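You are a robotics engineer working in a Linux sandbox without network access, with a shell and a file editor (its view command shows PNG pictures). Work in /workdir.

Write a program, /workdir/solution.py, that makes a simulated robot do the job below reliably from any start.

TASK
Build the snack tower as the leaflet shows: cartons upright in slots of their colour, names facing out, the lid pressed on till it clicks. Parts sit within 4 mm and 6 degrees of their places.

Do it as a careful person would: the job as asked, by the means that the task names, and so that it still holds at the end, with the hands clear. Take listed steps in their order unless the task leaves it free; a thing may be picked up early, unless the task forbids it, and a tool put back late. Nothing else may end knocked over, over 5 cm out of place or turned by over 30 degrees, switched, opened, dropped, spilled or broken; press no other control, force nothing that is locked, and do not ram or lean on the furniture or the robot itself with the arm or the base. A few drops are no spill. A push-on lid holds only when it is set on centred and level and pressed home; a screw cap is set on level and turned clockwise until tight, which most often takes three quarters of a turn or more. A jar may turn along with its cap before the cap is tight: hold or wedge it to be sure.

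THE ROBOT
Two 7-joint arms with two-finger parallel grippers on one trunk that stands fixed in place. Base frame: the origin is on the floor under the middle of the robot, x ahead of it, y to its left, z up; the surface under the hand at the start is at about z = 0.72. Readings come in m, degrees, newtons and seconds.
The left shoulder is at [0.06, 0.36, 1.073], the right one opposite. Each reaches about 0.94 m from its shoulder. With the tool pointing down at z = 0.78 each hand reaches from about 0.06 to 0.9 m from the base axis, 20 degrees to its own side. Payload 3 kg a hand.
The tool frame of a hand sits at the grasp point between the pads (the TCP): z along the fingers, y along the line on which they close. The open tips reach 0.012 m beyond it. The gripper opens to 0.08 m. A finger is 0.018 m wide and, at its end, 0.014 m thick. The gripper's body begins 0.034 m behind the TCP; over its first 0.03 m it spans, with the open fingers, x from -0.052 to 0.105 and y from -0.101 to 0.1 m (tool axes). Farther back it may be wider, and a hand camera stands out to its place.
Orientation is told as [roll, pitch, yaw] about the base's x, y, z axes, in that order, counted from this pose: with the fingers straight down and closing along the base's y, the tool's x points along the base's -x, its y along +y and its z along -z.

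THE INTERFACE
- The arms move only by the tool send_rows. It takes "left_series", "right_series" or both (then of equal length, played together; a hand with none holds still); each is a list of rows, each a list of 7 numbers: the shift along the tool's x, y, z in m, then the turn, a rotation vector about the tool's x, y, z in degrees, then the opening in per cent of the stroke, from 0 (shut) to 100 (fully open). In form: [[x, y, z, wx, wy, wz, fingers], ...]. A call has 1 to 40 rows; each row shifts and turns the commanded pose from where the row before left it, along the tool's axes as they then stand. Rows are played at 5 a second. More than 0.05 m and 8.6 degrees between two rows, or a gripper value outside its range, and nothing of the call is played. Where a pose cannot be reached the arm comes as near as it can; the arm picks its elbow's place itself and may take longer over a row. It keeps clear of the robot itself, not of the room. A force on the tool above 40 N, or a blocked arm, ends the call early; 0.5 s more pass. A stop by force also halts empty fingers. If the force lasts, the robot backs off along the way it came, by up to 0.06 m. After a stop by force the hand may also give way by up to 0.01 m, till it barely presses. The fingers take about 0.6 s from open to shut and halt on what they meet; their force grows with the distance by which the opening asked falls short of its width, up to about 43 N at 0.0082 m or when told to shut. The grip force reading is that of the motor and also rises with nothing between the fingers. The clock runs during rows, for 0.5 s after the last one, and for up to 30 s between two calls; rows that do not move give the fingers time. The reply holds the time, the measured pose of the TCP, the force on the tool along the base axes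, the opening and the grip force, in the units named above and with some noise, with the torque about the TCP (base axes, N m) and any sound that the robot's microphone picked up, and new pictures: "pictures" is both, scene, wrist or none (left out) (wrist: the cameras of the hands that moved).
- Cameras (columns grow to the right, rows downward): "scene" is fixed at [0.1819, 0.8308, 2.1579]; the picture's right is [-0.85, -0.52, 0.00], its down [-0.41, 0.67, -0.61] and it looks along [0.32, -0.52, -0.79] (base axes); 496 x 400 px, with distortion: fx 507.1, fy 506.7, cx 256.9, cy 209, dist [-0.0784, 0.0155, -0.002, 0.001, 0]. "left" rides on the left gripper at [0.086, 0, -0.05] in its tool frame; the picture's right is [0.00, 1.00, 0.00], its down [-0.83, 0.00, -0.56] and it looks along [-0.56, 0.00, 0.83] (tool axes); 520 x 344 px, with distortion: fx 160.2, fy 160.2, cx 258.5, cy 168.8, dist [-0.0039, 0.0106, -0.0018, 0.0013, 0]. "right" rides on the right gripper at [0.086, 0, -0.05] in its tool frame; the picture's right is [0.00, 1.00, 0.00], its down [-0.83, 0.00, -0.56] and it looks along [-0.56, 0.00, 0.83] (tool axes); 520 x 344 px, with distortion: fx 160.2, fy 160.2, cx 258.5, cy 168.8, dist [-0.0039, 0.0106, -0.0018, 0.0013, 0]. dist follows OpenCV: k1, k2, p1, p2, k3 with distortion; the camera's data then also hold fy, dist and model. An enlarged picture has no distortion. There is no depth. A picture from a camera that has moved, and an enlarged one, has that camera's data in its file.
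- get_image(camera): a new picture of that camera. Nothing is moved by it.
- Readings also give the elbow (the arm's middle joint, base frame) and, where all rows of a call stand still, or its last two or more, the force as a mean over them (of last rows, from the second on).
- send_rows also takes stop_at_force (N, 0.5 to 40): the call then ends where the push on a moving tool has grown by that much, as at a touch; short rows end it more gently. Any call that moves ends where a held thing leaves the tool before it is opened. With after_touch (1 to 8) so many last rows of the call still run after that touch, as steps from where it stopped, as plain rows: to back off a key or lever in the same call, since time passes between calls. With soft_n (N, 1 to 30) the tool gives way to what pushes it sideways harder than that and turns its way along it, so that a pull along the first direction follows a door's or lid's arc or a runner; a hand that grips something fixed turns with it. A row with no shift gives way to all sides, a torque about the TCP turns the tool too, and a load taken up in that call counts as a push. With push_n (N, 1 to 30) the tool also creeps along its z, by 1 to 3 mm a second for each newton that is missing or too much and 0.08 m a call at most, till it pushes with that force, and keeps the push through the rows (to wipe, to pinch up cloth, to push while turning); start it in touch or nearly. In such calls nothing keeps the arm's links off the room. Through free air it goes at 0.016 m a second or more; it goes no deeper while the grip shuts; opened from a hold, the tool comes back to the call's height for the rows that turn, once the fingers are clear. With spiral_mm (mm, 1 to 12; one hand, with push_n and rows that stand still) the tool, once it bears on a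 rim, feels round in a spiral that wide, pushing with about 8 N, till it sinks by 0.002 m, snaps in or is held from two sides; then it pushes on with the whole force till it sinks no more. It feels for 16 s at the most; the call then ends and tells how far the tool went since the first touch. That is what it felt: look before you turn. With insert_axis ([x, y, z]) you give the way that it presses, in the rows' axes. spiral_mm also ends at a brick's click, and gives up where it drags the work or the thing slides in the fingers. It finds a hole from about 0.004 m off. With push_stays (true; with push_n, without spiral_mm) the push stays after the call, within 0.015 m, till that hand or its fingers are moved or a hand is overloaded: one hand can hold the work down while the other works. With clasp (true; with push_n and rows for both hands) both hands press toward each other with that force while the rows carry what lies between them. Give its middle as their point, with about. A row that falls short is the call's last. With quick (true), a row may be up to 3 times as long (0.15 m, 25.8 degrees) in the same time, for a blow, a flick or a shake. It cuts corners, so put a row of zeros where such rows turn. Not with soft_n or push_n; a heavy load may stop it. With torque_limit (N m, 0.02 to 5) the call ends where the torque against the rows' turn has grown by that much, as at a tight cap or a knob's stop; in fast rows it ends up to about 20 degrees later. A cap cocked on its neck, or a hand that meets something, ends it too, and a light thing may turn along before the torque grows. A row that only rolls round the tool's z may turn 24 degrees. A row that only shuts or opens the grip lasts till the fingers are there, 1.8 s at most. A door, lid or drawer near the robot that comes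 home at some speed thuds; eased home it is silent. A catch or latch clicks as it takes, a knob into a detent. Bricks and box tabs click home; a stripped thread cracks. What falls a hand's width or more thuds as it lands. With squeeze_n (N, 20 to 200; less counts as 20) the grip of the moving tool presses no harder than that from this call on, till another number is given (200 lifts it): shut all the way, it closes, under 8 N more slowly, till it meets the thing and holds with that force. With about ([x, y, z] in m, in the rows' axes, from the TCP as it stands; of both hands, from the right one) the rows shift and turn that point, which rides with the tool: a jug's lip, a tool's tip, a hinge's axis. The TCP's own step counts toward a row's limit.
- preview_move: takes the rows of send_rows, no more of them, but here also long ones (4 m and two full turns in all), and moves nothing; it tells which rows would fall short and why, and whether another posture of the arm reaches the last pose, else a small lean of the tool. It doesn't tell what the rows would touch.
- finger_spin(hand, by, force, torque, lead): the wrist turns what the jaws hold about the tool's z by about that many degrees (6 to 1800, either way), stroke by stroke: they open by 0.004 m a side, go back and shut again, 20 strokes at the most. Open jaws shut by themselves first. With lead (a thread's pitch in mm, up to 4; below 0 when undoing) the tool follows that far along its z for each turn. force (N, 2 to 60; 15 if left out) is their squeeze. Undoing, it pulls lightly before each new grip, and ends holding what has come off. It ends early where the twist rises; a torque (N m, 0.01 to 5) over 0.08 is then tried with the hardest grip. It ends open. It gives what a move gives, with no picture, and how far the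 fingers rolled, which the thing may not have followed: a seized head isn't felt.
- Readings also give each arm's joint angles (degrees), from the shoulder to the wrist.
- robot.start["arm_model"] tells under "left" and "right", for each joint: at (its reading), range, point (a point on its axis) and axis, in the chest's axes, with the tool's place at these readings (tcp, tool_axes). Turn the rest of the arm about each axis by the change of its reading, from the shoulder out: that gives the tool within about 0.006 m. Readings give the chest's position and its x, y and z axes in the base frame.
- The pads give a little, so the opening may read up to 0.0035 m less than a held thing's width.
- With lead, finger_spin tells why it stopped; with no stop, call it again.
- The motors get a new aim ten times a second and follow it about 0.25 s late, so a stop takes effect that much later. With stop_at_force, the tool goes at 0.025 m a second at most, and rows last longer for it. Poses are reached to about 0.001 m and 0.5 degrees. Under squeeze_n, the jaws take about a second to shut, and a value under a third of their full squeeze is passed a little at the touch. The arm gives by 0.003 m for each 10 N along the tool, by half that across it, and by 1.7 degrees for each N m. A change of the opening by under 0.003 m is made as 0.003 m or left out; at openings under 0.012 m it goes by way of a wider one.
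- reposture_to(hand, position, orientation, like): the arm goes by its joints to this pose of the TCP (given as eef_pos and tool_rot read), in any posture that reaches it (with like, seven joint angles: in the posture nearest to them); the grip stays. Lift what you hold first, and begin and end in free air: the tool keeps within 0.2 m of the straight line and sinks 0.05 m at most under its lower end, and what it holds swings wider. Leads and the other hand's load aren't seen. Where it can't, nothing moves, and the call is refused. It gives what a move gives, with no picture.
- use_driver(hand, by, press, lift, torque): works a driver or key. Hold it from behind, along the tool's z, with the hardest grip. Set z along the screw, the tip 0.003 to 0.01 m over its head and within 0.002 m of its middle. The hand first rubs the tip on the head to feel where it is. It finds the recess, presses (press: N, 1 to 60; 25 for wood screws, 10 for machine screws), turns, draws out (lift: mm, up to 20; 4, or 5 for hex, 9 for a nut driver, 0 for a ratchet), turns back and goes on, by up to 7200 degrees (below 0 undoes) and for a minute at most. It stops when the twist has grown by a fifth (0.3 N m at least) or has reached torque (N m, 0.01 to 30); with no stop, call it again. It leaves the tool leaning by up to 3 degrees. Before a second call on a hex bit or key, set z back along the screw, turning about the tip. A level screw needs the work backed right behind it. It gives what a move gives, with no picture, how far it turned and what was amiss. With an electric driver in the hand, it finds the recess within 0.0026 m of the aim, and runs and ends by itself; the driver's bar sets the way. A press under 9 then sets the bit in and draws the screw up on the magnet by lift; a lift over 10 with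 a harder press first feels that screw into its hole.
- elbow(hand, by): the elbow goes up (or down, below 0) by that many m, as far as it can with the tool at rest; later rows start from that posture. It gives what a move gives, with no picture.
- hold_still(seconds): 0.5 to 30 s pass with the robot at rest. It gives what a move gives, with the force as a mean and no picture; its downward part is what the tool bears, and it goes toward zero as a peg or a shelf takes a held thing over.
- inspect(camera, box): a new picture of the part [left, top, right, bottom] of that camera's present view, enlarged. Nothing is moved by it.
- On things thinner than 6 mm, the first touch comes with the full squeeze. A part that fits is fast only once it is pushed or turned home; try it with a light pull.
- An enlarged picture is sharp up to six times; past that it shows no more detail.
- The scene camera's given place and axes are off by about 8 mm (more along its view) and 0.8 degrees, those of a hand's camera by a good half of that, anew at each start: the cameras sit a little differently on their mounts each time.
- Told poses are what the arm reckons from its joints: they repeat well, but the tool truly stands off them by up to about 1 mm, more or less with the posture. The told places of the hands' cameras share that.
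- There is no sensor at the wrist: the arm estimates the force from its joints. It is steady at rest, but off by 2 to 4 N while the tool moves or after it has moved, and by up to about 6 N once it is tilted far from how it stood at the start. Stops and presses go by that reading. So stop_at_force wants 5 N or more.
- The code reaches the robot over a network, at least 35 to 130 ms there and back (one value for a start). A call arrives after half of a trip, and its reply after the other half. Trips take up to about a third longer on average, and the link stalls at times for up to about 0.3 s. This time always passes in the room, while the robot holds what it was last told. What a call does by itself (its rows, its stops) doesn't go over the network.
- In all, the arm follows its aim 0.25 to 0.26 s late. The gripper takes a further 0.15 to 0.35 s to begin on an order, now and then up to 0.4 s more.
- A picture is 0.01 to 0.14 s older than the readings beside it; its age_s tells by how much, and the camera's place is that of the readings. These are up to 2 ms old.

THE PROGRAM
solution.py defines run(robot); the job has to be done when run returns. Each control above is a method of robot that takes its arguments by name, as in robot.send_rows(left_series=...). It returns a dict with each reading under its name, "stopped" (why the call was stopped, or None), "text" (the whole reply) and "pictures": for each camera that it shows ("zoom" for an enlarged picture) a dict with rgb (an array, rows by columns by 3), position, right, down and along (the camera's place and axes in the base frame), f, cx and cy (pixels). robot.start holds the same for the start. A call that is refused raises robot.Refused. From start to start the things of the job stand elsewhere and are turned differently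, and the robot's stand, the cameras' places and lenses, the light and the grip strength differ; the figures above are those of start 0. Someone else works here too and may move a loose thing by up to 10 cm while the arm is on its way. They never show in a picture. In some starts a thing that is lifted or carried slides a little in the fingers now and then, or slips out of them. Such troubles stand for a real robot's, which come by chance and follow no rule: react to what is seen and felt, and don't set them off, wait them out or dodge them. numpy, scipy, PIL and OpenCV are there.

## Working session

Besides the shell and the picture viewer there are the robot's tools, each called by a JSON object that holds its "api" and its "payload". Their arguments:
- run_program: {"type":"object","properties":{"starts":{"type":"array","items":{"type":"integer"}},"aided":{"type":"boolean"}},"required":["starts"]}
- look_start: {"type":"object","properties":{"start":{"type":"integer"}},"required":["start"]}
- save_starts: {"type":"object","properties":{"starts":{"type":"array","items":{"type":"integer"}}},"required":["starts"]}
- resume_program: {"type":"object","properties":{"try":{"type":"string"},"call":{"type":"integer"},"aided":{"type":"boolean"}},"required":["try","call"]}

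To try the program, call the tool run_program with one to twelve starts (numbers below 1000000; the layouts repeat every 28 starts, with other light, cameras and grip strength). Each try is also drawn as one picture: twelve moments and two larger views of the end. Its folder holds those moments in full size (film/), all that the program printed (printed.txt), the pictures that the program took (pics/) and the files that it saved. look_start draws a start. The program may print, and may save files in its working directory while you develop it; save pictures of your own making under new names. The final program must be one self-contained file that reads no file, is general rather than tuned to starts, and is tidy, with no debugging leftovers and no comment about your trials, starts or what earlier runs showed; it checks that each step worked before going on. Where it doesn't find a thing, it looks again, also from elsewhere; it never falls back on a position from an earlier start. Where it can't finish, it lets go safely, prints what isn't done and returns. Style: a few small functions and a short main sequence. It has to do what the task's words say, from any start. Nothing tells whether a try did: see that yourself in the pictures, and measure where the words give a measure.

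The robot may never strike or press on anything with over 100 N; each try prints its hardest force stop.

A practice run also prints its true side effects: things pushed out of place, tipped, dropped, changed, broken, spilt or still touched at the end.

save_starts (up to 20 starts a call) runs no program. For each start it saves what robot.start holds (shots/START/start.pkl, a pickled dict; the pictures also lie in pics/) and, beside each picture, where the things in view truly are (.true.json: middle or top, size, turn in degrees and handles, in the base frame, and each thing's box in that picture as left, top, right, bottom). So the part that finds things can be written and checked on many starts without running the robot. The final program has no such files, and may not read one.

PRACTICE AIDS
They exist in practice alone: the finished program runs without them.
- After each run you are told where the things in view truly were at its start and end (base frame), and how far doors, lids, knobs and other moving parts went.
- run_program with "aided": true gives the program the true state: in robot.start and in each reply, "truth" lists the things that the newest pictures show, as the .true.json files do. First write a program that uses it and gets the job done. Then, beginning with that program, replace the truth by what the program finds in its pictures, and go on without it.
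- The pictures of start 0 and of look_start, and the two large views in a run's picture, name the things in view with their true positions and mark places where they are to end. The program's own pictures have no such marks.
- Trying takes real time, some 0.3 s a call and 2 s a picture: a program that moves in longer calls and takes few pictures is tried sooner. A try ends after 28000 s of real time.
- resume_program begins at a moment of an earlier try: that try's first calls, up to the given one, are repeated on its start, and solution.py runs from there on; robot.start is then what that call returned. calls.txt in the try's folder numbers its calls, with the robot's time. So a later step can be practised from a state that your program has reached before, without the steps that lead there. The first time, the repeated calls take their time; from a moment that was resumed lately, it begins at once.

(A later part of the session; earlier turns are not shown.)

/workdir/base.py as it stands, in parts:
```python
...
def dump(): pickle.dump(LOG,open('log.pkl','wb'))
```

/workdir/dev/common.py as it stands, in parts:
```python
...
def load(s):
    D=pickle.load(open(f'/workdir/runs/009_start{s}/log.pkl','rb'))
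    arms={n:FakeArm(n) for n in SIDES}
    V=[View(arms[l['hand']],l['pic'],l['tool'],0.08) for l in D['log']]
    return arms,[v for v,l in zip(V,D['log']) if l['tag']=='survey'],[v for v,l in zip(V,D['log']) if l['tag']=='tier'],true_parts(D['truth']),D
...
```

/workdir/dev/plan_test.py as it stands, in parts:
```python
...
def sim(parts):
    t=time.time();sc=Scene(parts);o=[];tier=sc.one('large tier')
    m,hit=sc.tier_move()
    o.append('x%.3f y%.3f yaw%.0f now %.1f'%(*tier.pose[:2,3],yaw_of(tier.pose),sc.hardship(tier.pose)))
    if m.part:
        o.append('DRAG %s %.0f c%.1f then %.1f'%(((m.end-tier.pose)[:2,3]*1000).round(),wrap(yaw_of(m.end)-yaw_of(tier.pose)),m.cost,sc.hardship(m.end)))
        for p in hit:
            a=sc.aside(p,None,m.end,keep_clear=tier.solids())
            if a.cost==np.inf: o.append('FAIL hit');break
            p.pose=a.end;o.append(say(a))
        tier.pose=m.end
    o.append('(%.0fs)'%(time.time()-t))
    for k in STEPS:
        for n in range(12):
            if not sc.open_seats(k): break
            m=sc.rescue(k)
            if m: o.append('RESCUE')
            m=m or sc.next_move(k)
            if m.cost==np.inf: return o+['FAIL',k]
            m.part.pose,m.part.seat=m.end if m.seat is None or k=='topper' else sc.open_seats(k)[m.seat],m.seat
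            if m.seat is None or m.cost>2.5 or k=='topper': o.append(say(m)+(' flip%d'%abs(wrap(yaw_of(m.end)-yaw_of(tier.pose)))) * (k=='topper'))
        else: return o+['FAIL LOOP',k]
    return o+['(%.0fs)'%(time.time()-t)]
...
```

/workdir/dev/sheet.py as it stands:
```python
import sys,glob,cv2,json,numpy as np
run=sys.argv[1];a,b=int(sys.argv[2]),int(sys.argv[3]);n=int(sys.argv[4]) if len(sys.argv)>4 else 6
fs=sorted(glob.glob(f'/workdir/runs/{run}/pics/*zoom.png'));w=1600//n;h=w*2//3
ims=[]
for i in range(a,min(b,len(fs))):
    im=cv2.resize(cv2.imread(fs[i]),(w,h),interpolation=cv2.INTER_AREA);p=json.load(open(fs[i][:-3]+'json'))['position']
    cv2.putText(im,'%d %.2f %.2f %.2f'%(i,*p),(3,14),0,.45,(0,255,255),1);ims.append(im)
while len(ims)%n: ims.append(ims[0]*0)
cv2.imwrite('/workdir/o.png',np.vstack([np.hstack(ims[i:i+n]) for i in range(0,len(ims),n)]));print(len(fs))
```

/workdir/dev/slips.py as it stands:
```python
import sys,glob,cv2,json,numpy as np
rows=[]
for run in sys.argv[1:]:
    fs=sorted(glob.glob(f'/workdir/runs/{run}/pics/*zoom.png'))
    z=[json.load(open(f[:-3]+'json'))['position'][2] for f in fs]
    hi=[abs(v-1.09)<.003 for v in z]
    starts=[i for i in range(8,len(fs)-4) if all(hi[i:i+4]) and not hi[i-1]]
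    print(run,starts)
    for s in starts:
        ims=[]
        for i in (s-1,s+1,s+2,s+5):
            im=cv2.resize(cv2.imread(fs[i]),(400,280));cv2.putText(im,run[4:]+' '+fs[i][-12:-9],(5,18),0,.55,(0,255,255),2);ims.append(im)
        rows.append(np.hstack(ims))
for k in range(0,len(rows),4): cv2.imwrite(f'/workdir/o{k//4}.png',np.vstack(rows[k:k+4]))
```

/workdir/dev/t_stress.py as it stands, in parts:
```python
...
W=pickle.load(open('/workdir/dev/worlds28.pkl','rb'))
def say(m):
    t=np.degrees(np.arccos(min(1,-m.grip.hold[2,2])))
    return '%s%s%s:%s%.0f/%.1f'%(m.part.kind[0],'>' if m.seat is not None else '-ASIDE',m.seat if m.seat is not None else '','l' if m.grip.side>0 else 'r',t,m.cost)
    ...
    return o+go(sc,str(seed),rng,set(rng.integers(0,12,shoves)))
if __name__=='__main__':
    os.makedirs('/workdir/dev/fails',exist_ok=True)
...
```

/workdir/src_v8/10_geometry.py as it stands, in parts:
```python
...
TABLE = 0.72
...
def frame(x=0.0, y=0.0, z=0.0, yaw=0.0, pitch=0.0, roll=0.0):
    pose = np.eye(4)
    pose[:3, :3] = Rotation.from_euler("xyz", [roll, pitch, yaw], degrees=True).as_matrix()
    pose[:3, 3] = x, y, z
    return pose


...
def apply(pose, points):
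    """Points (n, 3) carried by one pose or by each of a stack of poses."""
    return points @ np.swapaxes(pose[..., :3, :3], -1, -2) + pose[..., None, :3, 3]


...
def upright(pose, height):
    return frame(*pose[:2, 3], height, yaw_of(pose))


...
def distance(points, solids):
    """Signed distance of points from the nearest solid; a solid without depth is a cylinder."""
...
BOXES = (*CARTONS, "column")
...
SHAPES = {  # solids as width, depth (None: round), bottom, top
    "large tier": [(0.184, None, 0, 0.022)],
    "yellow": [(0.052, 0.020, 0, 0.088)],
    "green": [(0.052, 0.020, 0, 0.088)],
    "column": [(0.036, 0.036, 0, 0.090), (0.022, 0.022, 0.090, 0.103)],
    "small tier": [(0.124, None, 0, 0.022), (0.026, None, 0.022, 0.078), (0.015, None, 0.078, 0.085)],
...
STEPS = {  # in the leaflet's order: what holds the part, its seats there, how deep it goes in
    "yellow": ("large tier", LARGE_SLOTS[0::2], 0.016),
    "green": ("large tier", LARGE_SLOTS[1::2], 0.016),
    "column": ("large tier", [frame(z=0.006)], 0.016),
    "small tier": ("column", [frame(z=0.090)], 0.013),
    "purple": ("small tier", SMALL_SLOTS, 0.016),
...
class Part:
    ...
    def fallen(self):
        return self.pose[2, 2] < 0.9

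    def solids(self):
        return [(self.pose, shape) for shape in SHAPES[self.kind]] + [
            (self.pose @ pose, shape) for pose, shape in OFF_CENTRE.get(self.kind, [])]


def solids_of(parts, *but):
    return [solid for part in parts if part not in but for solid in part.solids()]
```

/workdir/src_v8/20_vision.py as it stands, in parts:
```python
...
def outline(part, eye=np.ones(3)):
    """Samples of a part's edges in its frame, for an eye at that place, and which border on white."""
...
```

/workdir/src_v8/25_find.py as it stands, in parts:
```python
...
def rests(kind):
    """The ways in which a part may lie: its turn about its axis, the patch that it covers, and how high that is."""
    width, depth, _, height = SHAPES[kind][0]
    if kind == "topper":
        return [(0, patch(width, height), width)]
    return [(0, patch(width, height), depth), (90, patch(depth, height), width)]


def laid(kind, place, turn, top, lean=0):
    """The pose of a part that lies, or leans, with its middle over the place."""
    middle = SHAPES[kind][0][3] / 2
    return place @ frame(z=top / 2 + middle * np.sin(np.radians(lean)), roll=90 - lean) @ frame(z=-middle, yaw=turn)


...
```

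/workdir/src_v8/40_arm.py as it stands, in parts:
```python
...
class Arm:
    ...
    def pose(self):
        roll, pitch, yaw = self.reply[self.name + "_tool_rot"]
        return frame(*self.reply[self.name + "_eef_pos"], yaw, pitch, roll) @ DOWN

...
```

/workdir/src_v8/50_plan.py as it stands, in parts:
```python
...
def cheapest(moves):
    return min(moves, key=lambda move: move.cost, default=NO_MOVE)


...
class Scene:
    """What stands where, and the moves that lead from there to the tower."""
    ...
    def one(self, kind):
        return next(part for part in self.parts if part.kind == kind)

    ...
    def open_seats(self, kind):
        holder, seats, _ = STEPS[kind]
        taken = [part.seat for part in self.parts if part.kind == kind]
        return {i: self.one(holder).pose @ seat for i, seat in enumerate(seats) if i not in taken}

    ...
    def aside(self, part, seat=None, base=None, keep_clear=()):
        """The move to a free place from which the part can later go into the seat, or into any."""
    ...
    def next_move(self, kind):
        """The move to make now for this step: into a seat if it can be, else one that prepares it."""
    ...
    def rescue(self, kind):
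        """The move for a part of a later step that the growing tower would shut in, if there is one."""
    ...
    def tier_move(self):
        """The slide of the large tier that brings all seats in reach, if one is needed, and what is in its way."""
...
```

{"api": "run_program", "payload": {"starts": [166,194,222,169,197,225], "aided": false}}

```text
start 166: the program ran to its end; ended at 650 s after 333 calls; force stops 0; side effects: none; picture: runs/047_start166/film.png
truly, at the start (base frame, m): large round tier middle [0.767, 0.038, 0.731], turned -88.0 degrees; yellow wafer carton middle [0.588, 0.229, 0.764], turned -23.0 degrees; green cracker carton middle [0.75, 0.28, 0.764], turned -52.0 degrees; yellow wafer carton middle [0.505, 0.301, 0.764], turned -57.0 degrees; green cracker carton middle [0.546, 0.054, 0.764], turned 169.0 degrees; yellow wafer carton middle [0.612, 0.318, 0.764], turned -20.0 degrees; green cracker carton middle [0.495, 0.143, 0.764], turned -60.0 degrees; gold square column middle [0.684, 0.18, 0.771], turned -42.0 degrees; small round tier middle [0.765, -0.267, 0.762], turned 168.0 degrees; purple sweet carton middle [0.628, -0.001, 0.755], turned 87.0 degrees; purple sweet carton middle [0.54, -0.128, 0.755], turned -118.0 degrees; purple sweet carton middle [0.549, -0.229, 0.755], turned 121.0 degrees; purple sweet carton middle [0.525, -0.299, 0.755], turned 159.0 degrees; pink thank-you topper middle [0.626, -0.245, 0.78], turned -90.0 degrees; round lid with gold knob middle [0.625, -0.12, 0.738], turned -90.0 degrees; banknote on a skewer middle [0.602, -0.4, 0.849], turned -90.0 degrees
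truly, at the end (base frame, m): large round tier middle [0.738, 0.077, 0.731], turned -87.0 degrees; yellow wafer carton middle [0.682, 0.074, 0.77], turned -88.0 degrees; green cracker carton middle [0.717, 0.019, 0.77], turned -27.0 degrees; yellow wafer carton middle [0.783, 0.023, 0.77], turned 33.0 degrees; green cracker carton middle [0.712, 0.132, 0.77], turned -147.0 degrees; yellow wafer carton middle [0.777, 0.135, 0.77], turned 153.0 degrees; green cracker carton middle [0.811, 0.08, 0.77], turned 92.0 degrees; gold square column middle [0.747, 0.077, 0.777], turned -177.0 degrees; small round tier middle [0.748, 0.077, 0.858], turned -86.0 degrees; purple sweet carton middle [0.75, 0.038, 0.857], turned 4.0 degrees; purple sweet carton middle [0.745, 0.116, 0.857], turned -176.0 degrees; purple sweet carton middle [0.787, 0.08, 0.857], turned 94.0 degrees; purple sweet carton middle [0.709, 0.075, 0.857], turned -86.0 degrees; pink thank-you topper middle [0.748, 0.077, 0.96], turned -89.0 degrees; round lid with gold knob middle [0.748, 0.077, 0.912], turned -178.0 degrees; banknote on a skewer middle [0.542, -0.445, 0.849], turned -90.0 degrees
Looking again: stopped in row 4 (left hand): the held thing left the tool; the commanded pose is now the measured one
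The tower is built.

start 194: the program ran to its end; ended at 597 s after 327 calls; force stops 0; side effects: none; picture: runs/047_start194/film.png
truly, at the start (base frame, m): large round tier middle [0.767, 0.038, 0.731], turned -88.0 degrees; yellow wafer carton middle [0.588, 0.229, 0.764], turned -23.0 degrees; green cracker carton middle [0.75, 0.28, 0.764], turned -52.0 degrees; yellow wafer carton middle [0.505, 0.301, 0.764], turned -57.0 degrees; green cracker carton middle [0.546, 0.054, 0.764], turned 169.0 degrees; yellow wafer carton middle [0.612, 0.318, 0.764], turned -20.0 degrees; green cracker carton middle [0.495, 0.143, 0.764], turned -60.0 degrees; gold square column middle [0.684, 0.18, 0.771], turned -42.0 degrees; small round tier middle [0.765, -0.267, 0.762], turned 168.0 degrees; purple sweet carton middle [0.628, -0.001, 0.755], turned 87.0 degrees; purple sweet carton middle [0.54, -0.128, 0.755], turned -118.0 degrees; purple sweet carton middle [0.549, -0.229, 0.755], turned 121.0 degrees; purple sweet carton middle [0.525, -0.299, 0.755], turned 159.0 degrees; pink thank-you topper middle [0.626, -0.245, 0.78], turned -90.0 degrees; round lid with gold knob middle [0.625, -0.12, 0.738], turned -90.0 degrees; banknote on a skewer middle [0.602, -0.4, 0.849], turned -90.0 degrees
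truly, at the end (base frame, m): large round tier middle [0.738, 0.078, 0.731], turned -88.0 degrees; yellow wafer carton middle [0.682, 0.076, 0.77], turned -87.0 degrees; green cracker carton middle [0.716, 0.02, 0.77], turned -27.0 degrees; yellow wafer carton middle [0.781, 0.024, 0.77], turned 32.0 degrees; green cracker carton middle [0.712, 0.133, 0.77], turned -147.0 degrees; yellow wafer carton middle [0.776, 0.136, 0.77], turned 152.0 degrees; green cracker carton middle [0.812, 0.081, 0.77], turned 94.0 degrees; gold square column middle [0.747, 0.078, 0.777], turned -178.0 degrees; small round tier middle [0.747, 0.078, 0.858], turned -87.0 degrees; purple sweet carton middle [0.749, 0.039, 0.857], turned 3.0 degrees; purple sweet carton middle [0.745, 0.117, 0.857], turned -177.0 degrees; purple sweet carton middle [0.786, 0.081, 0.857], turned 93.0 degrees; purple sweet carton middle [0.708, 0.076, 0.857], turned -87.0 degrees; pink thank-you topper middle [0.746, 0.078, 0.96], turned -90.0 degrees; round lid with gold knob middle [0.747, 0.078, 0.912], turned -177.0 degrees; banknote on a skewer middle [0.542, -0.445, 0.849], turned -90.0 degrees
The tower is built.

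start 222: the program ran to its end; ended at 566 s after 301 calls; force stops 0; side effects: none; picture: runs/047_start222/film.png
truly, at the start (base frame, m): large round tier middle [0.768, 0.038, 0.731], turned -88.0 degrees; yellow wafer carton middle [0.588, 0.229, 0.764], turned -23.0 degrees; green cracker carton middle [0.75, 0.28, 0.764], turned -52.0 degrees; yellow wafer carton middle [0.505, 0.301, 0.764], turned -57.0 degrees; green cracker carton middle [0.546, 0.054, 0.764], turned 169.0 degrees; yellow wafer carton middle [0.612, 0.317, 0.764], turned -20.0 degrees; green cracker carton middle [0.495, 0.143, 0.764], turned -60.0 degrees; gold square column middle [0.684, 0.18, 0.771], turned -42.0 degrees; small round tier middle [0.765, -0.268, 0.762], turned 168.0 degrees; purple sweet carton middle [0.628, -0.001, 0.755], turned 87.0 degrees; purple sweet carton middle [0.54, -0.128, 0.755], turned -118.0 degrees; purple sweet carton middle [0.549, -0.229, 0.755], turned 121.0 degrees; purple sweet carton middle [0.525, -0.299, 0.755], turned 159.0 degrees; pink thank-you topper middle [0.626, -0.246, 0.78], turned -90.0 degrees; round lid with gold knob middle [0.625, -0.12, 0.738], turned -90.0 degrees; banknote on a skewer middle [0.602, -0.4, 0.849], turned -90.0 degrees
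truly, at the end (base frame, m): large round tier middle [0.738, 0.076, 0.731], turned -88.0 degrees; yellow wafer carton middle [0.683, 0.074, 0.77], turned -87.0 degrees; green cracker carton middle [0.716, 0.019, 0.77], turned -27.0 degrees; yellow wafer carton middle [0.781, 0.022, 0.77], turned 33.0 degrees; green cracker carton middle [0.712, 0.132, 0.77], turned -147.0 degrees; yellow wafer carton middle [0.777, 0.135, 0.77], turned 153.0 degrees; green cracker carton middle [0.812, 0.08, 0.77], turned 93.0 degrees; gold square column middle [0.747, 0.077, 0.777], turned -178.0 degrees; small round tier middle [0.747, 0.077, 0.858], turned -87.0 degrees; purple sweet carton middle [0.749, 0.038, 0.857], turned 3.0 degrees; purple sweet carton middle [0.786, 0.08, 0.857], turned 93.0 degrees; purple sweet carton middle [0.745, 0.116, 0.857], turned -177.0 degrees; purple sweet carton middle [0.709, 0.076, 0.857], turned -87.0 degrees; pink thank-you topper middle [0.748, 0.077, 0.96], turned -89.0 degrees; round lid with gold knob middle [0.747, 0.077, 0.912], turned -178.0 degrees; banknote on a skewer middle [0.542, -0.445, 0.849], turned -90.0 degrees
The tower is built.

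start 169: the program ran to its end; ended at 644 s after 337 calls; force stops 0; side effects: none; picture: runs/047_start169/film.png
truly, at the start (base frame, m): large round tier middle [0.796, -0.02, 0.731], turned -90.0 degrees; yellow wafer carton middle [0.667, 0.19, 0.764], turned 92.0 degrees; green cracker carton middle [0.838, 0.265, 0.764], turned -73.0 degrees; yellow wafer carton middle [0.784, 0.208, 0.764], turned -120.0 degrees; green cracker carton middle [0.737, 0.132, 0.764], turned 175.0 degrees; yellow wafer carton middle [0.719, 0.256, 0.764], turned -145.0 degrees; green cracker carton middle [0.601, 0.002, 0.764], turned -66.0 degrees; gold square column middle [0.897, 0.137, 0.771], turned 105.0 degrees; small round tier middle [0.827, -0.316, 0.762], turned -85.0 degrees; purple sweet carton middle [0.673, -0.388, 0.755], turned 166.0 degrees; purple sweet carton middle [0.732, -0.173, 0.755], turned 62.0 degrees; purple sweet carton middle [0.647, -0.084, 0.755], turned -34.0 degrees; purple sweet carton middle [0.599, -0.347, 0.755], turned -70.0 degrees; pink thank-you topper middle [0.676, -0.295, 0.78], turned -90.0 degrees; round lid with gold knob middle [0.629, -0.177, 0.738], turned -89.0 degrees; banknote on a skewer middle [0.652, -0.45, 0.849], turned -90.0 degrees
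truly, at the end (base frame, m): large round tier middle [0.724, 0.005, 0.731], turned -127.0 degrees; yellow wafer carton middle [0.724, -0.066, 0.77], turned -6.0 degrees; green cracker carton middle [0.739, 0.063, 0.77], turned 173.0 degrees; yellow wafer carton middle [0.791, 0.025, 0.77], turned 114.0 degrees; green cracker carton middle [0.67, -0.026, 0.77], turned -67.0 degrees; yellow wafer carton middle [0.679, 0.038, 0.77], turned -126.0 degrees; green cracker carton middle [0.783, -0.04, 0.77], turned 53.0 degrees; gold square column middle [0.731, 0.0, 0.777], turned -37.0 degrees; small round tier middle [0.731, 0.0, 0.858], turned 143.0 degrees; purple sweet carton middle [0.755, 0.031, 0.857], turned 143.0 degrees; purple sweet carton middle [0.708, -0.032, 0.857], turned -37.0 degrees; purple sweet carton middle [0.7, 0.024, 0.857], turned -127.0 degrees; purple sweet carton middle [0.762, -0.023, 0.857], turned 53.0 degrees; pink thank-you topper middle [0.731, -0.001, 0.96], turned -128.0 degrees; round lid with gold knob middle [0.731, 0.0, 0.912], turned 144.0 degrees; banknote on a skewer middle [0.592, -0.495, 0.849], turned -90.0 degrees
The tower is built.

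start 197: the program ran to its end; ended at 788 s after 383 calls; force stops 0; side effects: none; picture: runs/047_start197/film.png
truly, at the start (base frame, m): large round tier middle [0.796, -0.02, 0.731], turned -90.0 degrees; yellow wafer carton middle [0.667, 0.19, 0.764], turned 92.0 degrees; green cracker carton middle [0.838, 0.265, 0.764], turned -73.0 degrees; yellow wafer carton middle [0.784, 0.208, 0.764], turned -120.0 degrees; green cracker carton middle [0.737, 0.132, 0.764], turned 175.0 degrees; yellow wafer carton middle [0.719, 0.256, 0.764], turned -145.0 degrees; green cracker carton middle [0.601, 0.002, 0.764], turned -66.0 degrees; gold square column middle [0.897, 0.137, 0.771], turned 105.0 degrees; small round tier middle [0.827, -0.316, 0.762], turned -85.0 degrees; purple sweet carton middle [0.673, -0.388, 0.755], turned 166.0 degrees; purple sweet carton middle [0.732, -0.173, 0.755], turned 62.0 degrees; purple sweet carton middle [0.647, -0.084, 0.755], turned -34.0 degrees; purple sweet carton middle [0.599, -0.347, 0.755], turned -70.0 degrees; pink thank-you topper middle [0.676, -0.295, 0.78], turned -90.0 degrees; round lid with gold knob middle [0.629, -0.177, 0.738], turned -89.0 degrees; banknote on a skewer middle [0.652, -0.45, 0.849], turned -90.0 degrees
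truly, at the end (base frame, m): large round tier middle [0.725, 0.005, 0.731], turned -127.0 degrees; yellow wafer carton middle [0.724, -0.064, 0.77], turned -7.0 degrees; green cracker carton middle [0.741, 0.065, 0.77], turned 173.0 degrees; yellow wafer carton middle [0.793, 0.025, 0.77], turned 113.0 degrees; green cracker carton middle [0.672, -0.025, 0.77], turned -69.0 degrees; yellow wafer carton middle [0.68, 0.04, 0.77], turned -128.0 degrees; green cracker carton middle [0.784, -0.04, 0.77], turned 52.0 degrees; gold square column middle [0.733, 0.0, 0.777], turned -37.0 degrees; small round tier middle [0.732, 0.0, 0.858], turned 141.0 degrees; purple sweet carton middle [0.673, -0.388, 0.755], turned 166.0 degrees; purple sweet carton middle [0.702, 0.023, 0.857], turned -129.0 degrees; purple sweet carton middle [0.692, -0.115, 0.739], turned 146.0 degrees; purple sweet carton middle [0.599, -0.347, 0.755], turned -70.0 degrees; pink thank-you topper middle [0.676, -0.295, 0.78], turned -90.0 degrees; round lid with gold knob middle [0.629, -0.177, 0.738], turned -89.0 degrees; banknote on a skewer middle [0.592, -0.495, 0.849], turned -90.0 degrees
Looking again: the column did not go in
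Looking again: the small tier is not where it was
Looking again: stopped in row 4 (right hand): the held thing left the tool; the commanded pose is now the measured one
Stopped: no way to move the next part
Not in place: purple, lid, topper

start 225: the program ran to its end; ended at 759 s after 398 calls; force stops 0; side effects: none; picture: runs/047_start225/film.png
truly, at the start (base frame, m): large round tier middle [0.796, -0.02, 0.731], turned -90.0 degrees; yellow wafer carton middle [0.667, 0.19, 0.764], turned 92.0 degrees; green cracker carton middle [0.838, 0.264, 0.764], turned -73.0 degrees; yellow wafer carton middle [0.784, 0.207, 0.764], turned -120.0 degrees; green cracker carton middle [0.737, 0.131, 0.764], turned 174.0 degrees; yellow wafer carton middle [0.719, 0.256, 0.764], turned -145.0 degrees; green cracker carton middle [0.601, 0.002, 0.764], turned -66.0 degrees; gold square column middle [0.897, 0.136, 0.771], turned 105.0 degrees; small round tier middle [0.827, -0.317, 0.762], turned -85.0 degrees; purple sweet carton middle [0.673, -0.389, 0.755], turned 166.0 degrees; purple sweet carton middle [0.732, -0.174, 0.755], turned 62.0 degrees; purple sweet carton middle [0.647, -0.084, 0.755], turned -34.0 degrees; purple sweet carton middle [0.599, -0.348, 0.755], turned -70.0 degrees; pink thank-you topper middle [0.676, -0.296, 0.78], turned -90.0 degrees; round lid with gold knob middle [0.629, -0.177, 0.738], turned -89.0 degrees; banknote on a skewer middle [0.652, -0.45, 0.849], turned -90.0 degrees
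truly, at the end (base frame, m): large round tier middle [0.725, 0.004, 0.731], turned -127.0 degrees; yellow wafer carton middle [0.723, -0.066, 0.77], turned -7.0 degrees; green cracker carton middle [0.74, 0.062, 0.77], turned 173.0 degrees; yellow wafer carton middle [0.791, 0.024, 0.77], turned 113.0 degrees; green cracker carton middle [0.672, -0.026, 0.77], turned -67.0 degrees; yellow wafer carton middle [0.68, 0.038, 0.77], turned -127.0 degrees; green cracker carton middle [0.783, -0.041, 0.77], turned 53.0 degrees; gold square column middle [0.731, -0.001, 0.777], turned -37.0 degrees; small round tier middle [0.731, -0.002, 0.858], turned 141.0 degrees; purple sweet carton middle [0.756, 0.028, 0.857], turned 141.0 degrees; purple sweet carton middle [0.707, -0.032, 0.857], turned -39.0 degrees; purple sweet carton middle [0.7, 0.023, 0.857], turned -129.0 degrees; purple sweet carton middle [0.762, -0.027, 0.857], turned 51.0 degrees; pink thank-you topper middle [0.731, -0.002, 0.96], turned -130.0 degrees; round lid with gold knob middle [0.731, -0.002, 0.912], turned 143.0 degrees; banknote on a skewer middle [0.592, -0.495, 0.849], turned -90.0 degrees
Looking again: the column did not go in
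The tower is built.
```

```bash
cd /workdir && python3 dev/slips.py 047_start197 047_start225; python3 dev/sheet.py 047_start197 38 62 6
```

```text
047_start197 [61, 77, 94]
047_start225 [54]
104
```

View /workdir/o0.png

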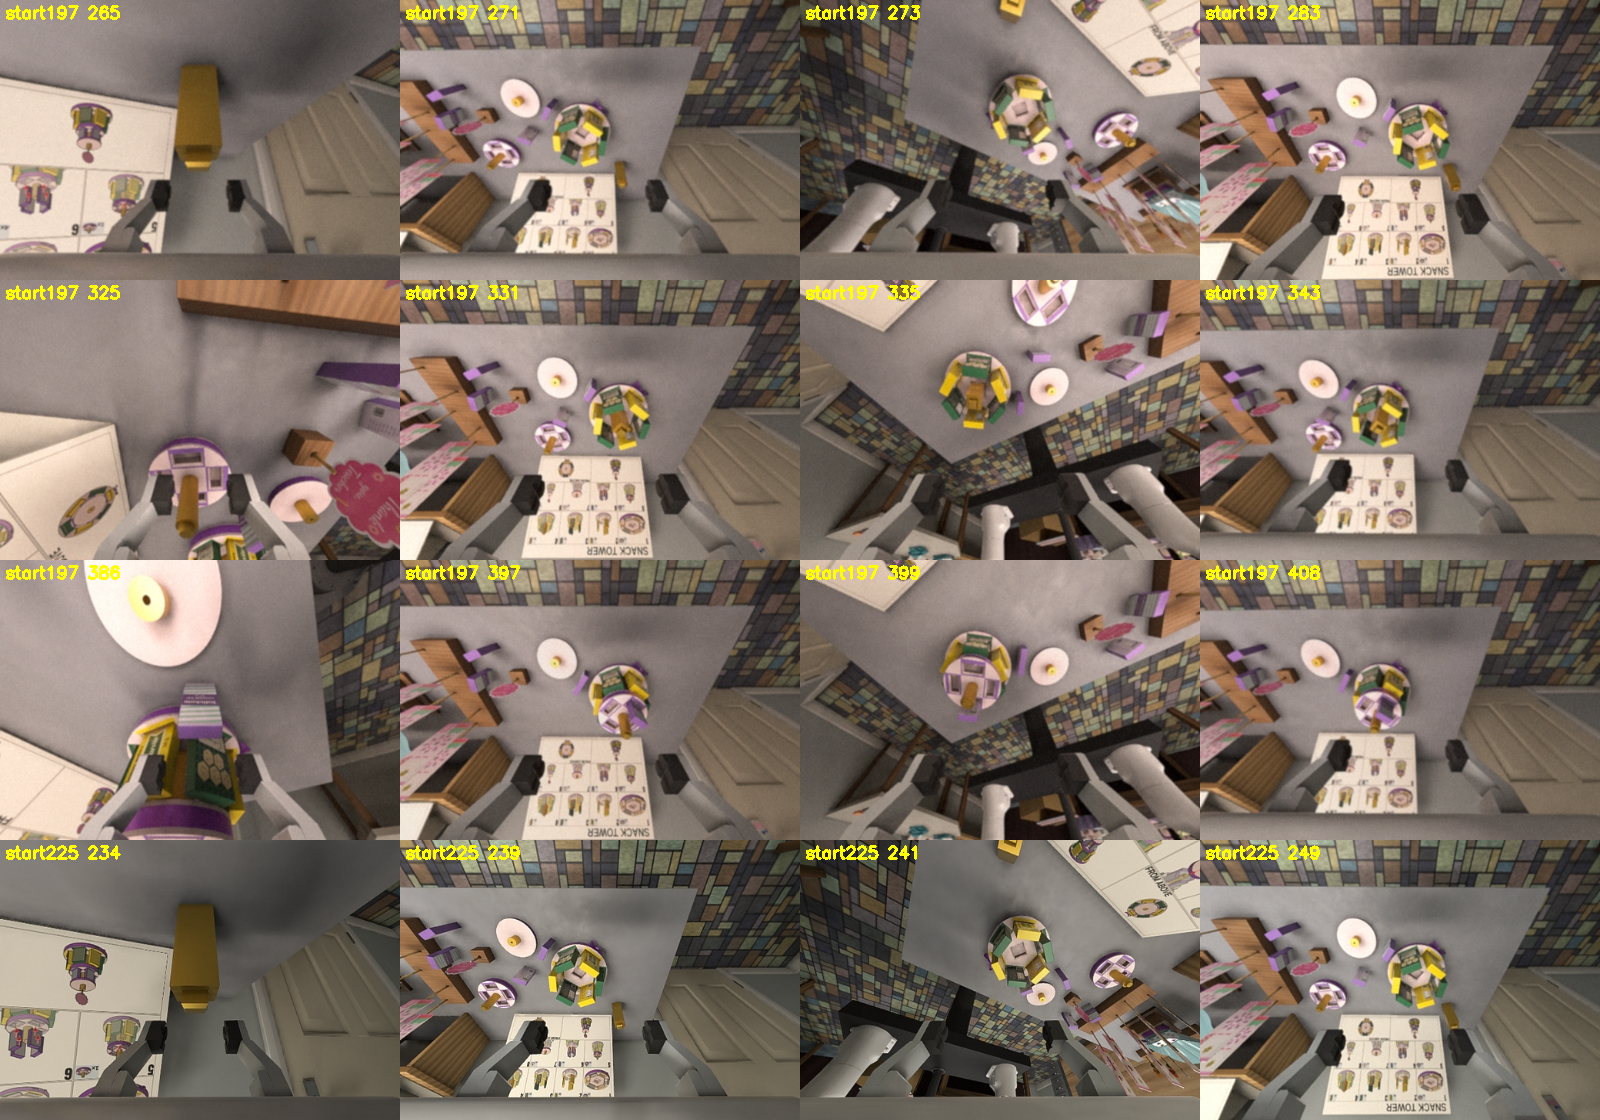

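View /workdir/o.png

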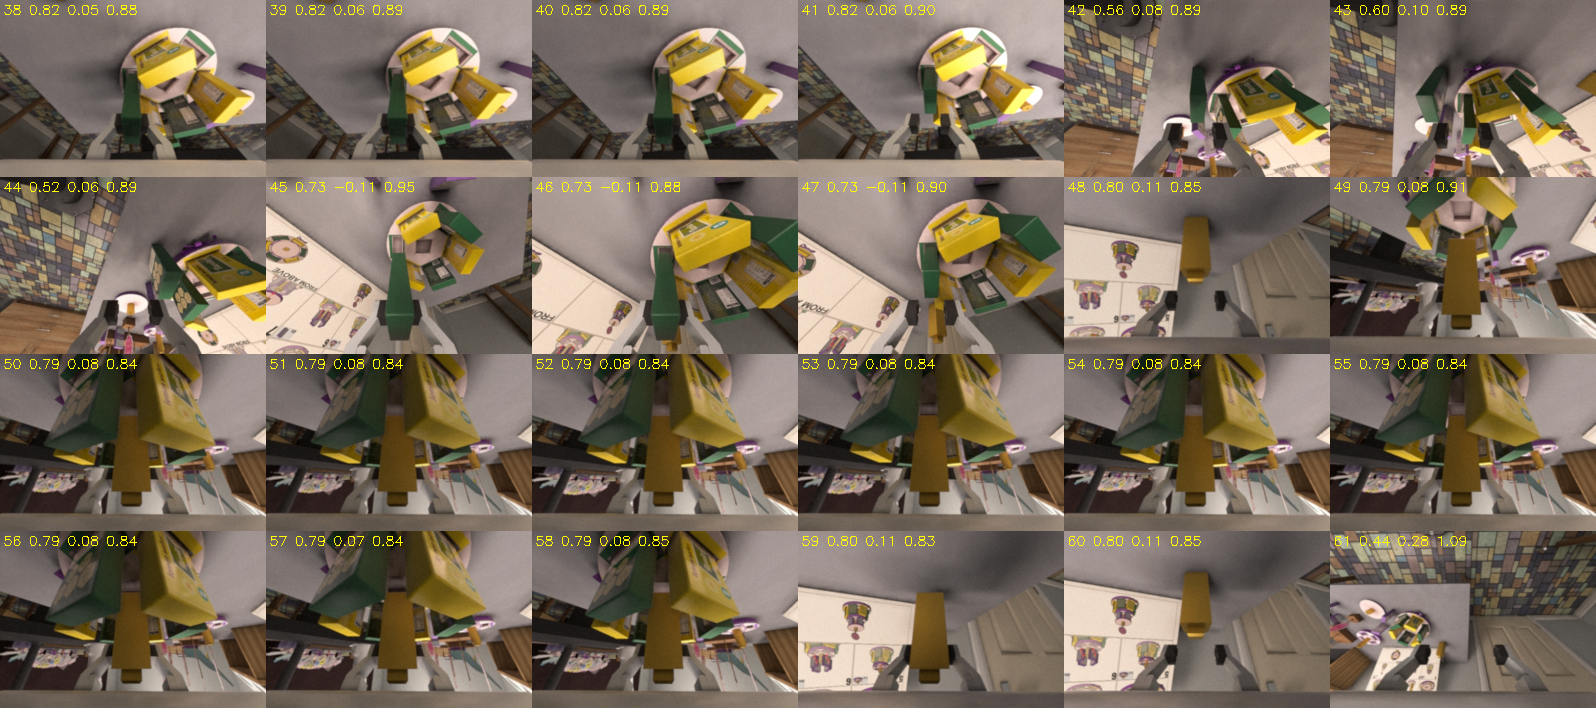

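```bash
cd /workdir && ./mk.sh && sed -n 95,214p src/25_find.py
```

```text
1576 solution.py
        others = others + part.solids()
    elif part.kind == "topper":
        spots = [(CARD_FACE, "pink", 0.3), (STICK, "vivid", 0.7)] if part.fallen() else [(CARD_FACE, "pink", 0.3)]
    for points, colour, enough in spots:
        share *= np.fmin(coloured(views, apply(part.pose, points), colour, others) / enough, 1)
    return share


def find(views, kind, count, known, least=0.52):
    """Up to so many standing things of a kind: those that colours and edges bear out best."""
    merits = {}
    for part, score in candidates(views, kind, count + 2, known, *MARKS[kind][1:]):
        part.pose = raised(part.pose, 0.006 * (kind == "topper"))
        if score > LEAST_SCORE.get(kind, 0.3):
            share = 1 if kind == "leaflet" else match(views, part, known + solids_of(merits), scope=0.004)
            if share > least:
                merits[part] = share + score
    return sorted(merits, key=merits.get, reverse=True)[:count]


def rests(kind):
    """The ways in which a part may lie: its turn about its axis, the patch that it covers, and how high that is."""
    width, depth, _, height = SHAPES[kind][0]
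    if kind == "topper":
        return [(0, patch(width, height), width)]
    return [(0, patch(width, height), depth), (90, patch(depth, height), width)]


def laid(kind, place, turn, top, lean=0):
    """The pose of a part that lies, or leans, with its middle over the place."""
    middle = SHAPES[kind][0][3] / 2
    return place @ frame(z=top / 2 + middle * np.sin(np.radians(lean)), roll=90 - lean) @ frame(z=-middle, yaw=turn)


def find_fallen(views, kind, known, ground):
    """A list of the one lying or leaning box of a kind, on or near the ground, that the views bear out best."""
    best, found = 0.72, []
    for turn, covered, top in rests(kind):
        marks = [(colour, 0.8 * top, covered) for colour in (colour_of(kind), "white", "vivid")]
        spots = [spot.pose for spot, score in candidates(views, kind, 6, known, range(0, 180, 10), marks)
                 if score > 0.05 and cv2.pointPolygonTest(ground, tuple(spot.pose[:2, 3]), True) > -0.12]
        for spot, lean, yaw in product(spots[:3], (0, 15, 35), (-10, 0, 10, 170, 180, 190)):
            part, slack = Part(kind, laid(kind, spot @ frame(yaw=yaw), turn, top, lean)), TUMBLED if lean else ON_TABLE
            if fit(views, part, known, slack, 0.01, raised(spot, top)) > 0.75 * best:
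                if (share := match(views, part, known, slack) - 0.05 * (lean > 0)) > best:
                    best, found = share, [part]
    return found


def find_fallen_topper(views, known):
    """A list of the lying or leaning topper: its card is found by colour, the way of its stick by edges."""
    best, found = 0.55, []
    marks = [("pink", 0.004, patch(0.054, None))]
    spots = [spot.pose for spot, score in candidates(views, "topper", 2, known, [0], marks) if score > 0.1]
    for spot, (rise, lean), yaw in product(spots, TOPPER_LEANS, range(0, 360, 10)):
        part = Part("topper", spot @ frame(z=rise, yaw=yaw, roll=90 - lean) @ frame(z=-CARD))
        if coloured(views, apply(part.pose, STICK), "vivid", known) > 0.15:
            if (share := match(views, part, known, TUMBLED if lean else ON_TABLE, 0.005) - 0.05 * (lean != 0)) > best:
                best, found = share, [part]
    return found


def complete(views, parts, least=0.52):
    """Adds the things that the list lacks as far as the views show them; names the kinds still missing."""
    missing = []
    for kind, (count, _, _) in MARKS.items():
        if lacking := count - sum(part.kind == kind for part in parts):
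            found = find(views, kind, lacking, solids_of(parts), least)
            parts += found
            missing += [kind] * (lacking - len(found))
    return missing


def face_bow(views, tier, others):
    """Turns the large tier's frame to the one of its yellow slots that has the bow."""
    bow = np.array([(x, -0.099, z) for x in (-0.02, -0.012, 0, 0.012, 0.02) for z in (0.008, 0.012, 0.016)])
    solids = others + tier.solids()[:1]
    tier.pose = max((tier.pose @ frame(yaw=yaw) for yaw in (0, 120, 240)),
                    key=lambda pose: np.fmax(coloured(views, apply(pose, bow), "purple", solids), 0))


NAME_SIDE = {  # a colour channel, a spot that is lighter on the name's side than a second one, an offset
    "yellow": (0, (0.15, 0.32, 0.70, 0.80), (0.50, 0.62, 0.38, 0.68), 0.0),
    "green": (0, (0.60, 0.85, 0.62, 0.82), (0.12, 0.20, 0.37, 0.46), 0.1),
    "purple": (1, (0.17, 0.37, 0.70, 0.80), (0.15, 0.40, 0.39, 0.48), 0.14),
}
TOP_END = {  # the like for either side when it is the right way up
    "yellow": (2, (0.12, 0.25, 0.17, 0.23), (0.75, 0.88, 0.77, 0.83), 0.0),
    "green": (0, (0.28, 0.38, 0.445, 0.48), (0.62, 0.72, 0.52, 0.555), 0.0),
    "purple": (1, (0.1, 0.32, 0.41, 0.445), (0.68, 0.9, 0.555, 0.59), 0.0),
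}


def contrasts(views, part, solids, channel, first, second, offset):
    """For a carton's front and back: how surely the views show the first spot lighter than the second."""
    width, depth, _, height = SHAPES[part.kind][0]
    spots = np.array([[((u - 0.5) * width, -depth / 2, (1 - v) * height) for u in np.linspace(*spot[:2], 6)
                       for v in np.linspace(*spot[2:], 4)] for spot in (first, second)])
    corners = np.array([[0, -depth / 2, height], [width, -depth / 2, height], [0, -depth / 2, 0]])
    evidence = np.zeros(2)
    for view, back in product(views, (0, 1)):
        pose = part.pose @ frame(yaw=180 * back)
        if view.shows(apply(pose, spots), solids).all():
            light, dark = np.log(view.sample(view.project(apply(pose, spots)))[..., channel].mean(1) + 18)
            area = abs(np.linalg.det(np.diff(view.project(apply(pose, corners)), axis=0)))
            evidence[back] += np.clip(light - dark + offset, -0.4, 0.4) * np.clip(area / 400 - 0.25, 0, 2)
    return evidence


def read_print(views, part, solids):
    """Turns a carton's frame toward its name, or a fallen one's toward its top; tells whether that is known."""
    if part.fallen():
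        evidence = contrasts(views, part, solids, *TOP_END[part.kind]).sum()
        flip = frame(z=SHAPES[part.kind][0][3], pitch=180)
    else:
        evidence = contrasts(views, part, solids, *NAME_SIDE[part.kind]) @ [1, -1]
        flip = frame(yaw=180)
    if abs(evidence) > (0.6 if part.read else 0.3):
        part.pose, part.read = part.pose @ flip if evidence < 0 else part.pose, True
    return part.read
```

{"api": "run_program", "payload": {"starts": [225], "aided": true}}

```text
start 225: the program ran to its end; ended at 634 s after 331 calls; force stops 0; side effects: none; picture: runs/048_start225/film.png
truly, at the start (base frame, m): large round tier middle [0.796, -0.02, 0.731], turned -90.0 degrees; yellow wafer carton middle [0.667, 0.19, 0.764], turned 92.0 degrees; green cracker carton middle [0.838, 0.264, 0.764], turned -73.0 degrees; yellow wafer carton middle [0.784, 0.207, 0.764], turned -120.0 degrees; green cracker carton middle [0.737, 0.131, 0.764], turned 174.0 degrees; yellow wafer carton middle [0.719, 0.256, 0.764], turned -145.0 degrees; green cracker carton middle [0.601, 0.002, 0.764], turned -66.0 degrees; gold square column middle [0.897, 0.136, 0.771], turned 105.0 degrees; small round tier middle [0.827, -0.317, 0.762], turned -85.0 degrees; purple sweet carton middle [0.673, -0.389, 0.755], turned 166.0 degrees; purple sweet carton middle [0.732, -0.174, 0.755], turned 62.0 degrees; purple sweet carton middle [0.647, -0.084, 0.755], turned -34.0 degrees; purple sweet carton middle [0.599, -0.348, 0.755], turned -70.0 degrees; pink thank-you topper middle [0.676, -0.296, 0.78], turned -90.0 degrees; round lid with gold knob middle [0.629, -0.177, 0.738], turned -89.0 degrees; banknote on a skewer middle [0.652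, -0.45, 0.849], turned -90.0 degrees
truly, at the end (base frame, m): large round tier middle [0.726, 0.004, 0.731], turned -127.0 degrees; yellow wafer carton middle [0.725, -0.067, 0.77], turned -7.0 degrees; green cracker carton middle [0.741, 0.063, 0.77], turned 174.0 degrees; yellow wafer carton middle [0.793, 0.024, 0.77], turned 113.0 degrees; green cracker carton middle [0.673, -0.027, 0.77], turned -66.0 degrees; yellow wafer carton middle [0.681, 0.038, 0.77], turned -127.0 degrees; green cracker carton middle [0.785, -0.041, 0.77], turned 53.0 degrees; gold square column middle [0.733, -0.001, 0.777], turned -37.0 degrees; small round tier middle [0.733, -0.002, 0.858], turned 144.0 degrees; purple sweet carton middle [0.756, 0.03, 0.857], turned 143.0 degrees; purple sweet carton middle [0.71, -0.033, 0.857], turned -36.0 degrees; purple sweet carton middle [0.701, 0.021, 0.857], turned -126.0 degrees; purple sweet carton middle [0.764, -0.025, 0.857], turned 54.0 degrees; pink thank-you topper middle [0.734, -0.002, 0.96], turned -128.0 degrees; round lid with gold knob middle [0.733, -0.002, 0.912], turned 145.0 degrees; banknote on a skewer middle [0.592, -0.495, 0.849], turned -90.0 degrees
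The tower is built.
real 439s cpu 37s views 83
```

```bash
cd /workdir && cp final_v8.py solution.py; r=$(ls -d runs/*start225 | tail -1); echo $r; awk '/take column/{f=1} /take small/{f=0} f' $r/log.txt | cut -c1-210 | head -70
```

```text
runs/048_start225
 314.4 take column cost 3.2 side 1 tilt 30 w36 (0.8970 0.1364 0.7200 y14.4 t0.0) -> 0 (0.7333 -0.0011 0.7260 y-126.7 t0.0) call 148
 328.5   view 41 call 151 left (0.8964 0.1359 0.8438 y14.4 t29.8) gap 0.0464 elb 3 aimerr [0.5 -0.3 -0.1 | -0.1 0.1 0.0]
 328.5     fit confirm column 0.79 [1.2 -0.1 0.0 | 0.0 0.0 -0.3] ERR [1.1 0.6 0.5] yaw -91 tilt 0/0
 334.3 put_in call 154
 342.5     elbow left [0.3631, 0.2751, 1.162] [10.0, 60.5, 22.0, 54.0, 10.4, 75.4, -107.7]
 343.5   view 42 call 158 left (0.7335 -0.0011 0.9023 y-126.4 t30.0) gap 0.036 elb 32 aimerr [0.3 0.2 0.4 | -0.2 0.0 -0.1]
 343.5     fit measure_load column 0.96 [0.0 0.2 -0.1 | 0.1 -0.1 -0.3] ERR [-1.3 -2.2  0.7] yaw -91 tilt 0/0
 343.5     hold change [0.0 0.2 -0.1 | 0.1 -0.1 -0.3] ERR [-1.3 -2.2  0.7] yaw -91 tilt 0/0
 343.5     fit confirm large tier 0.69 [0.5 0.2 0.0 | 0.0 0.0 0.0] ERR [-0.1 -0.2  0. ] yaw 0 tilt 0/0
 348.4   view 43 call 161 left (0.7333 -0.0013 0.8362 y-126.4 t29.8) gap 0.036 elb 31 aimerr [0.2 0.1 -0.2 | 0.2 0.1 0.0]
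 348.4     fit measure_load column 0.89 [-0.4 -0.5 -0.0 | -0.1 0.1 -0.3] ERR [-0.8 -1.7  0.5] yaw -91 tilt 1/0
 348.4     hold change [-0.4 -0.5 -0.0 | -0.1 0.1 -0.3] ERR [-0.8 -1.7  0.5] yaw -91 tilt 1/0
 351.5     !call 163 left stopped: stopped in row 5 (left hand): the force on the tool changed by as much as was asked; the commanded pose now lies on the row's line, as far along as the tool got heard: None F 
 352.7   view 44 call 165 left (0.7334 -0.0012 0.8389 y-126.0 t30.0) gap 0.036 elb 33 aimerr [0.3 -0.1 0.2 | 0.1 0.1 -0.0]
 352.7     fit measure_load column 0.98 [0.2 0.2 0.1 | -0.1 -0.9 -0.3] ERR [-0.2 -0.4  0.3] yaw -91 tilt 0/1
 352.7     hold change [0.2 0.2 0.1 | -0.1 -0.9 -0.3] ERR [-0.2 -0.4  0.3] yaw -91 tilt 0/1
 356.0     !call 167 left stopped: stopped in row 6 (left hand): the force on the tool changed by as much as was asked; the commanded pose now lies on the row's line, as far along as the tool got heard: None F 
 357.3   view 45 call 169 left (0.7322 -0.0031 0.8375 y-126.1 t29.1) gap 0.036 elb 34 aimerr [0.2 0.3 -0.5 | 0.0 0.1 0.0]
 357.3     fit measure_load column 0.95 [0.4 0.2 -0.6 | -0.0 -1.0 -0.5] ERR [-1.  -1.1  0.8] yaw -91 tilt 1/0
 357.3     hold change [0.4 0.2 -0.6 | -0.0 -1.0 -0.5] ERR [-1.  -1.1  0.8] yaw -91 tilt 1/0
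 365.2   view 46 call 175 left (0.7321 -0.0036 0.8501 y-125.3 t29.0) gap 0.0421 elb 35 aimerr [0.5 0.2 -0.2 | -0.0 0.0 -0.1]
 365.2     fit put_in column 0.87 [-0.4 -0.1 0.4 | -0.1 0.2 0.4] ERR [ 0.2 -0.4  0.9] yaw -90 tilt 0/0
```

```bash
cd /workdir/dev && export OMP_NUM_THREADS=1; cat > mktopple.py <<'E'
# scenes in which the box about to be taken has toppled beside its place
from t_stress import *
def topple(sc,p,rng):
    for _ in range(40):
        turn,_,top=rests(p.kind)[int(rng.random()<.3)];h=SHAPES[p.kind][0][3]
        way=p.pose@frame(*rng.normal(0,.008,2),0,turn+180*rng.integers(2)+rng.normal(0,20))
        place=upright(way@frame(y=-rng.uniform(.4,.85)*h),TABLE)@frame(yaw=180*(rng.random()<.1))
        q=laid(p.kind,place,turn+180*rng.integers(2),top)
        if distance(apply(q,outline(Part(p.kind,q))[0][:,0]),solids_of(sc.parts,p)).min()>.001: return q
out=[]
for seed in eval(sys.argv[1]):
    rng=np.random.default_rng(seed);parts=[Part(k,p) for k,p in W[seed%28]]
    for p in parts: p.read=True
    sc=Scene(parts);tier=sc.one('large tier');m,hit=sc.tier_move()
    if m.part:
        for p in hit: p.pose=sc.aside(p,None,m.end,tier.solids()).end
        tier.pose=m.end
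    for k in list(STEPS)[:5]:
        while sc.open_seats(k):
            m=sc.rescue(k) or sc.next_move(k)
            if m.part.kind in BOXES:
                for i in range(2):
                    q=topple(sc,m.part,rng)
                    if q is not None: out.append((seed,[(p.kind,q if p is m.part else p.pose,p.seat) for p in sc.parts],sc.ground))
            m.part.pose,m.part.seat=m.end if m.seat is None else sc.open_seats(k)[m.seat],m.seat
pickle.dump(out,open(sys.argv[2],'wb'));print(len(out))
E
python3 mktopple.py "range(0,28,2)" /tmp/ta.pkl & python3 mktopple.py "range(1,28,2)" /tmp/tb.pkl; wait
python3 -c "
import pickle,random
L=pickle.load(open('/tmp/ta.pkl','rb'))+pickle.load(open('/tmp/tb.pkl','rb'));random.Random(0).shuffle(L);pickle.dump(L,open('topples.pkl','wb'));print(len(L))"
cat > t_topple.py <<'E'
from t_stress import *
T=pickle.load(open('/workdir/dev/topples.pkl','rb'))
def scene(i):
    P=[]
    for k,p,s in T[i][1]: q=Part(k,p);q.seat=s;q.read=True;P.append(q)
    sc=Scene(P);sc.ground=T[i][2];return sc
def stand(sc):
    o=[]
    for n in range(8):
        if not sc.fallen(): return o
        m=cheapest(map(sc.stand_up,sc.fallen()))
        if m.cost==np.inf: return o+['FAIL']
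        m.part.pose=m.end;o.append(say(m).replace('ASIDE','LAY' if m.part.fallen() else 'UP')+'w%.0f'%(m.grip.width*1000))
    return o+['FAIL LOOP']
if __name__=='__main__':
    for i in eval(sys.argv[1]):
        sc=scene(i);p=sc.fallen()[0];t=time.time();print(i,T[i][0],p.kind,'flat' if p.pose[2,3]<TABLE+.012 else 'edge',*stand(sc),'(%.0fs)'%(time.time()-t),flush=True)
E
timeout 420 python3 t_topple.py "range(0,400,2)" > /tmp/ta.txt 2>&1 & timeout 420 python3 t_topple.py "range(1,400,2)" > /tmp/tb.txt 2>&1; wait; cat /tmp/ta.txt /tmp/tb.txt > /tmp/t_base.txt; wc -l < /tmp/t_base.txt; grep -E "FAIL|Error|/[4-9][0-9]\." /tmp/t_base.txt
```

```text
338
342
680
240
24 14 purple edge FAIL (2s)
30 13 purple edge FAIL (2s)
110 26 purple flat FAIL (3s)
112 20 purple edge FAIL (3s)
132 9 yellow flat FAIL (2s)
184 9 purple edge p-LAY:l145/55.1w16 p-UP:l45/1.1w16 (5s)
19 3 green edge FAIL (1s)
65 3 green flat FAIL (1s)
71 17 yellow edge FAIL (1s)
85 8 purple edge FAIL (2s)
107 25 purple flat FAIL (3s)
125 3 purple flat FAIL (2s)
137 16 purple edge FAIL (3s)
183 8 purple flat FAIL (2s)
199 6 column edge FAIL (3s)
209 13 purple flat FAIL (3s)
213 8 green edge FAIL (1s)
225 6 purple flat FAIL (2s)
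```

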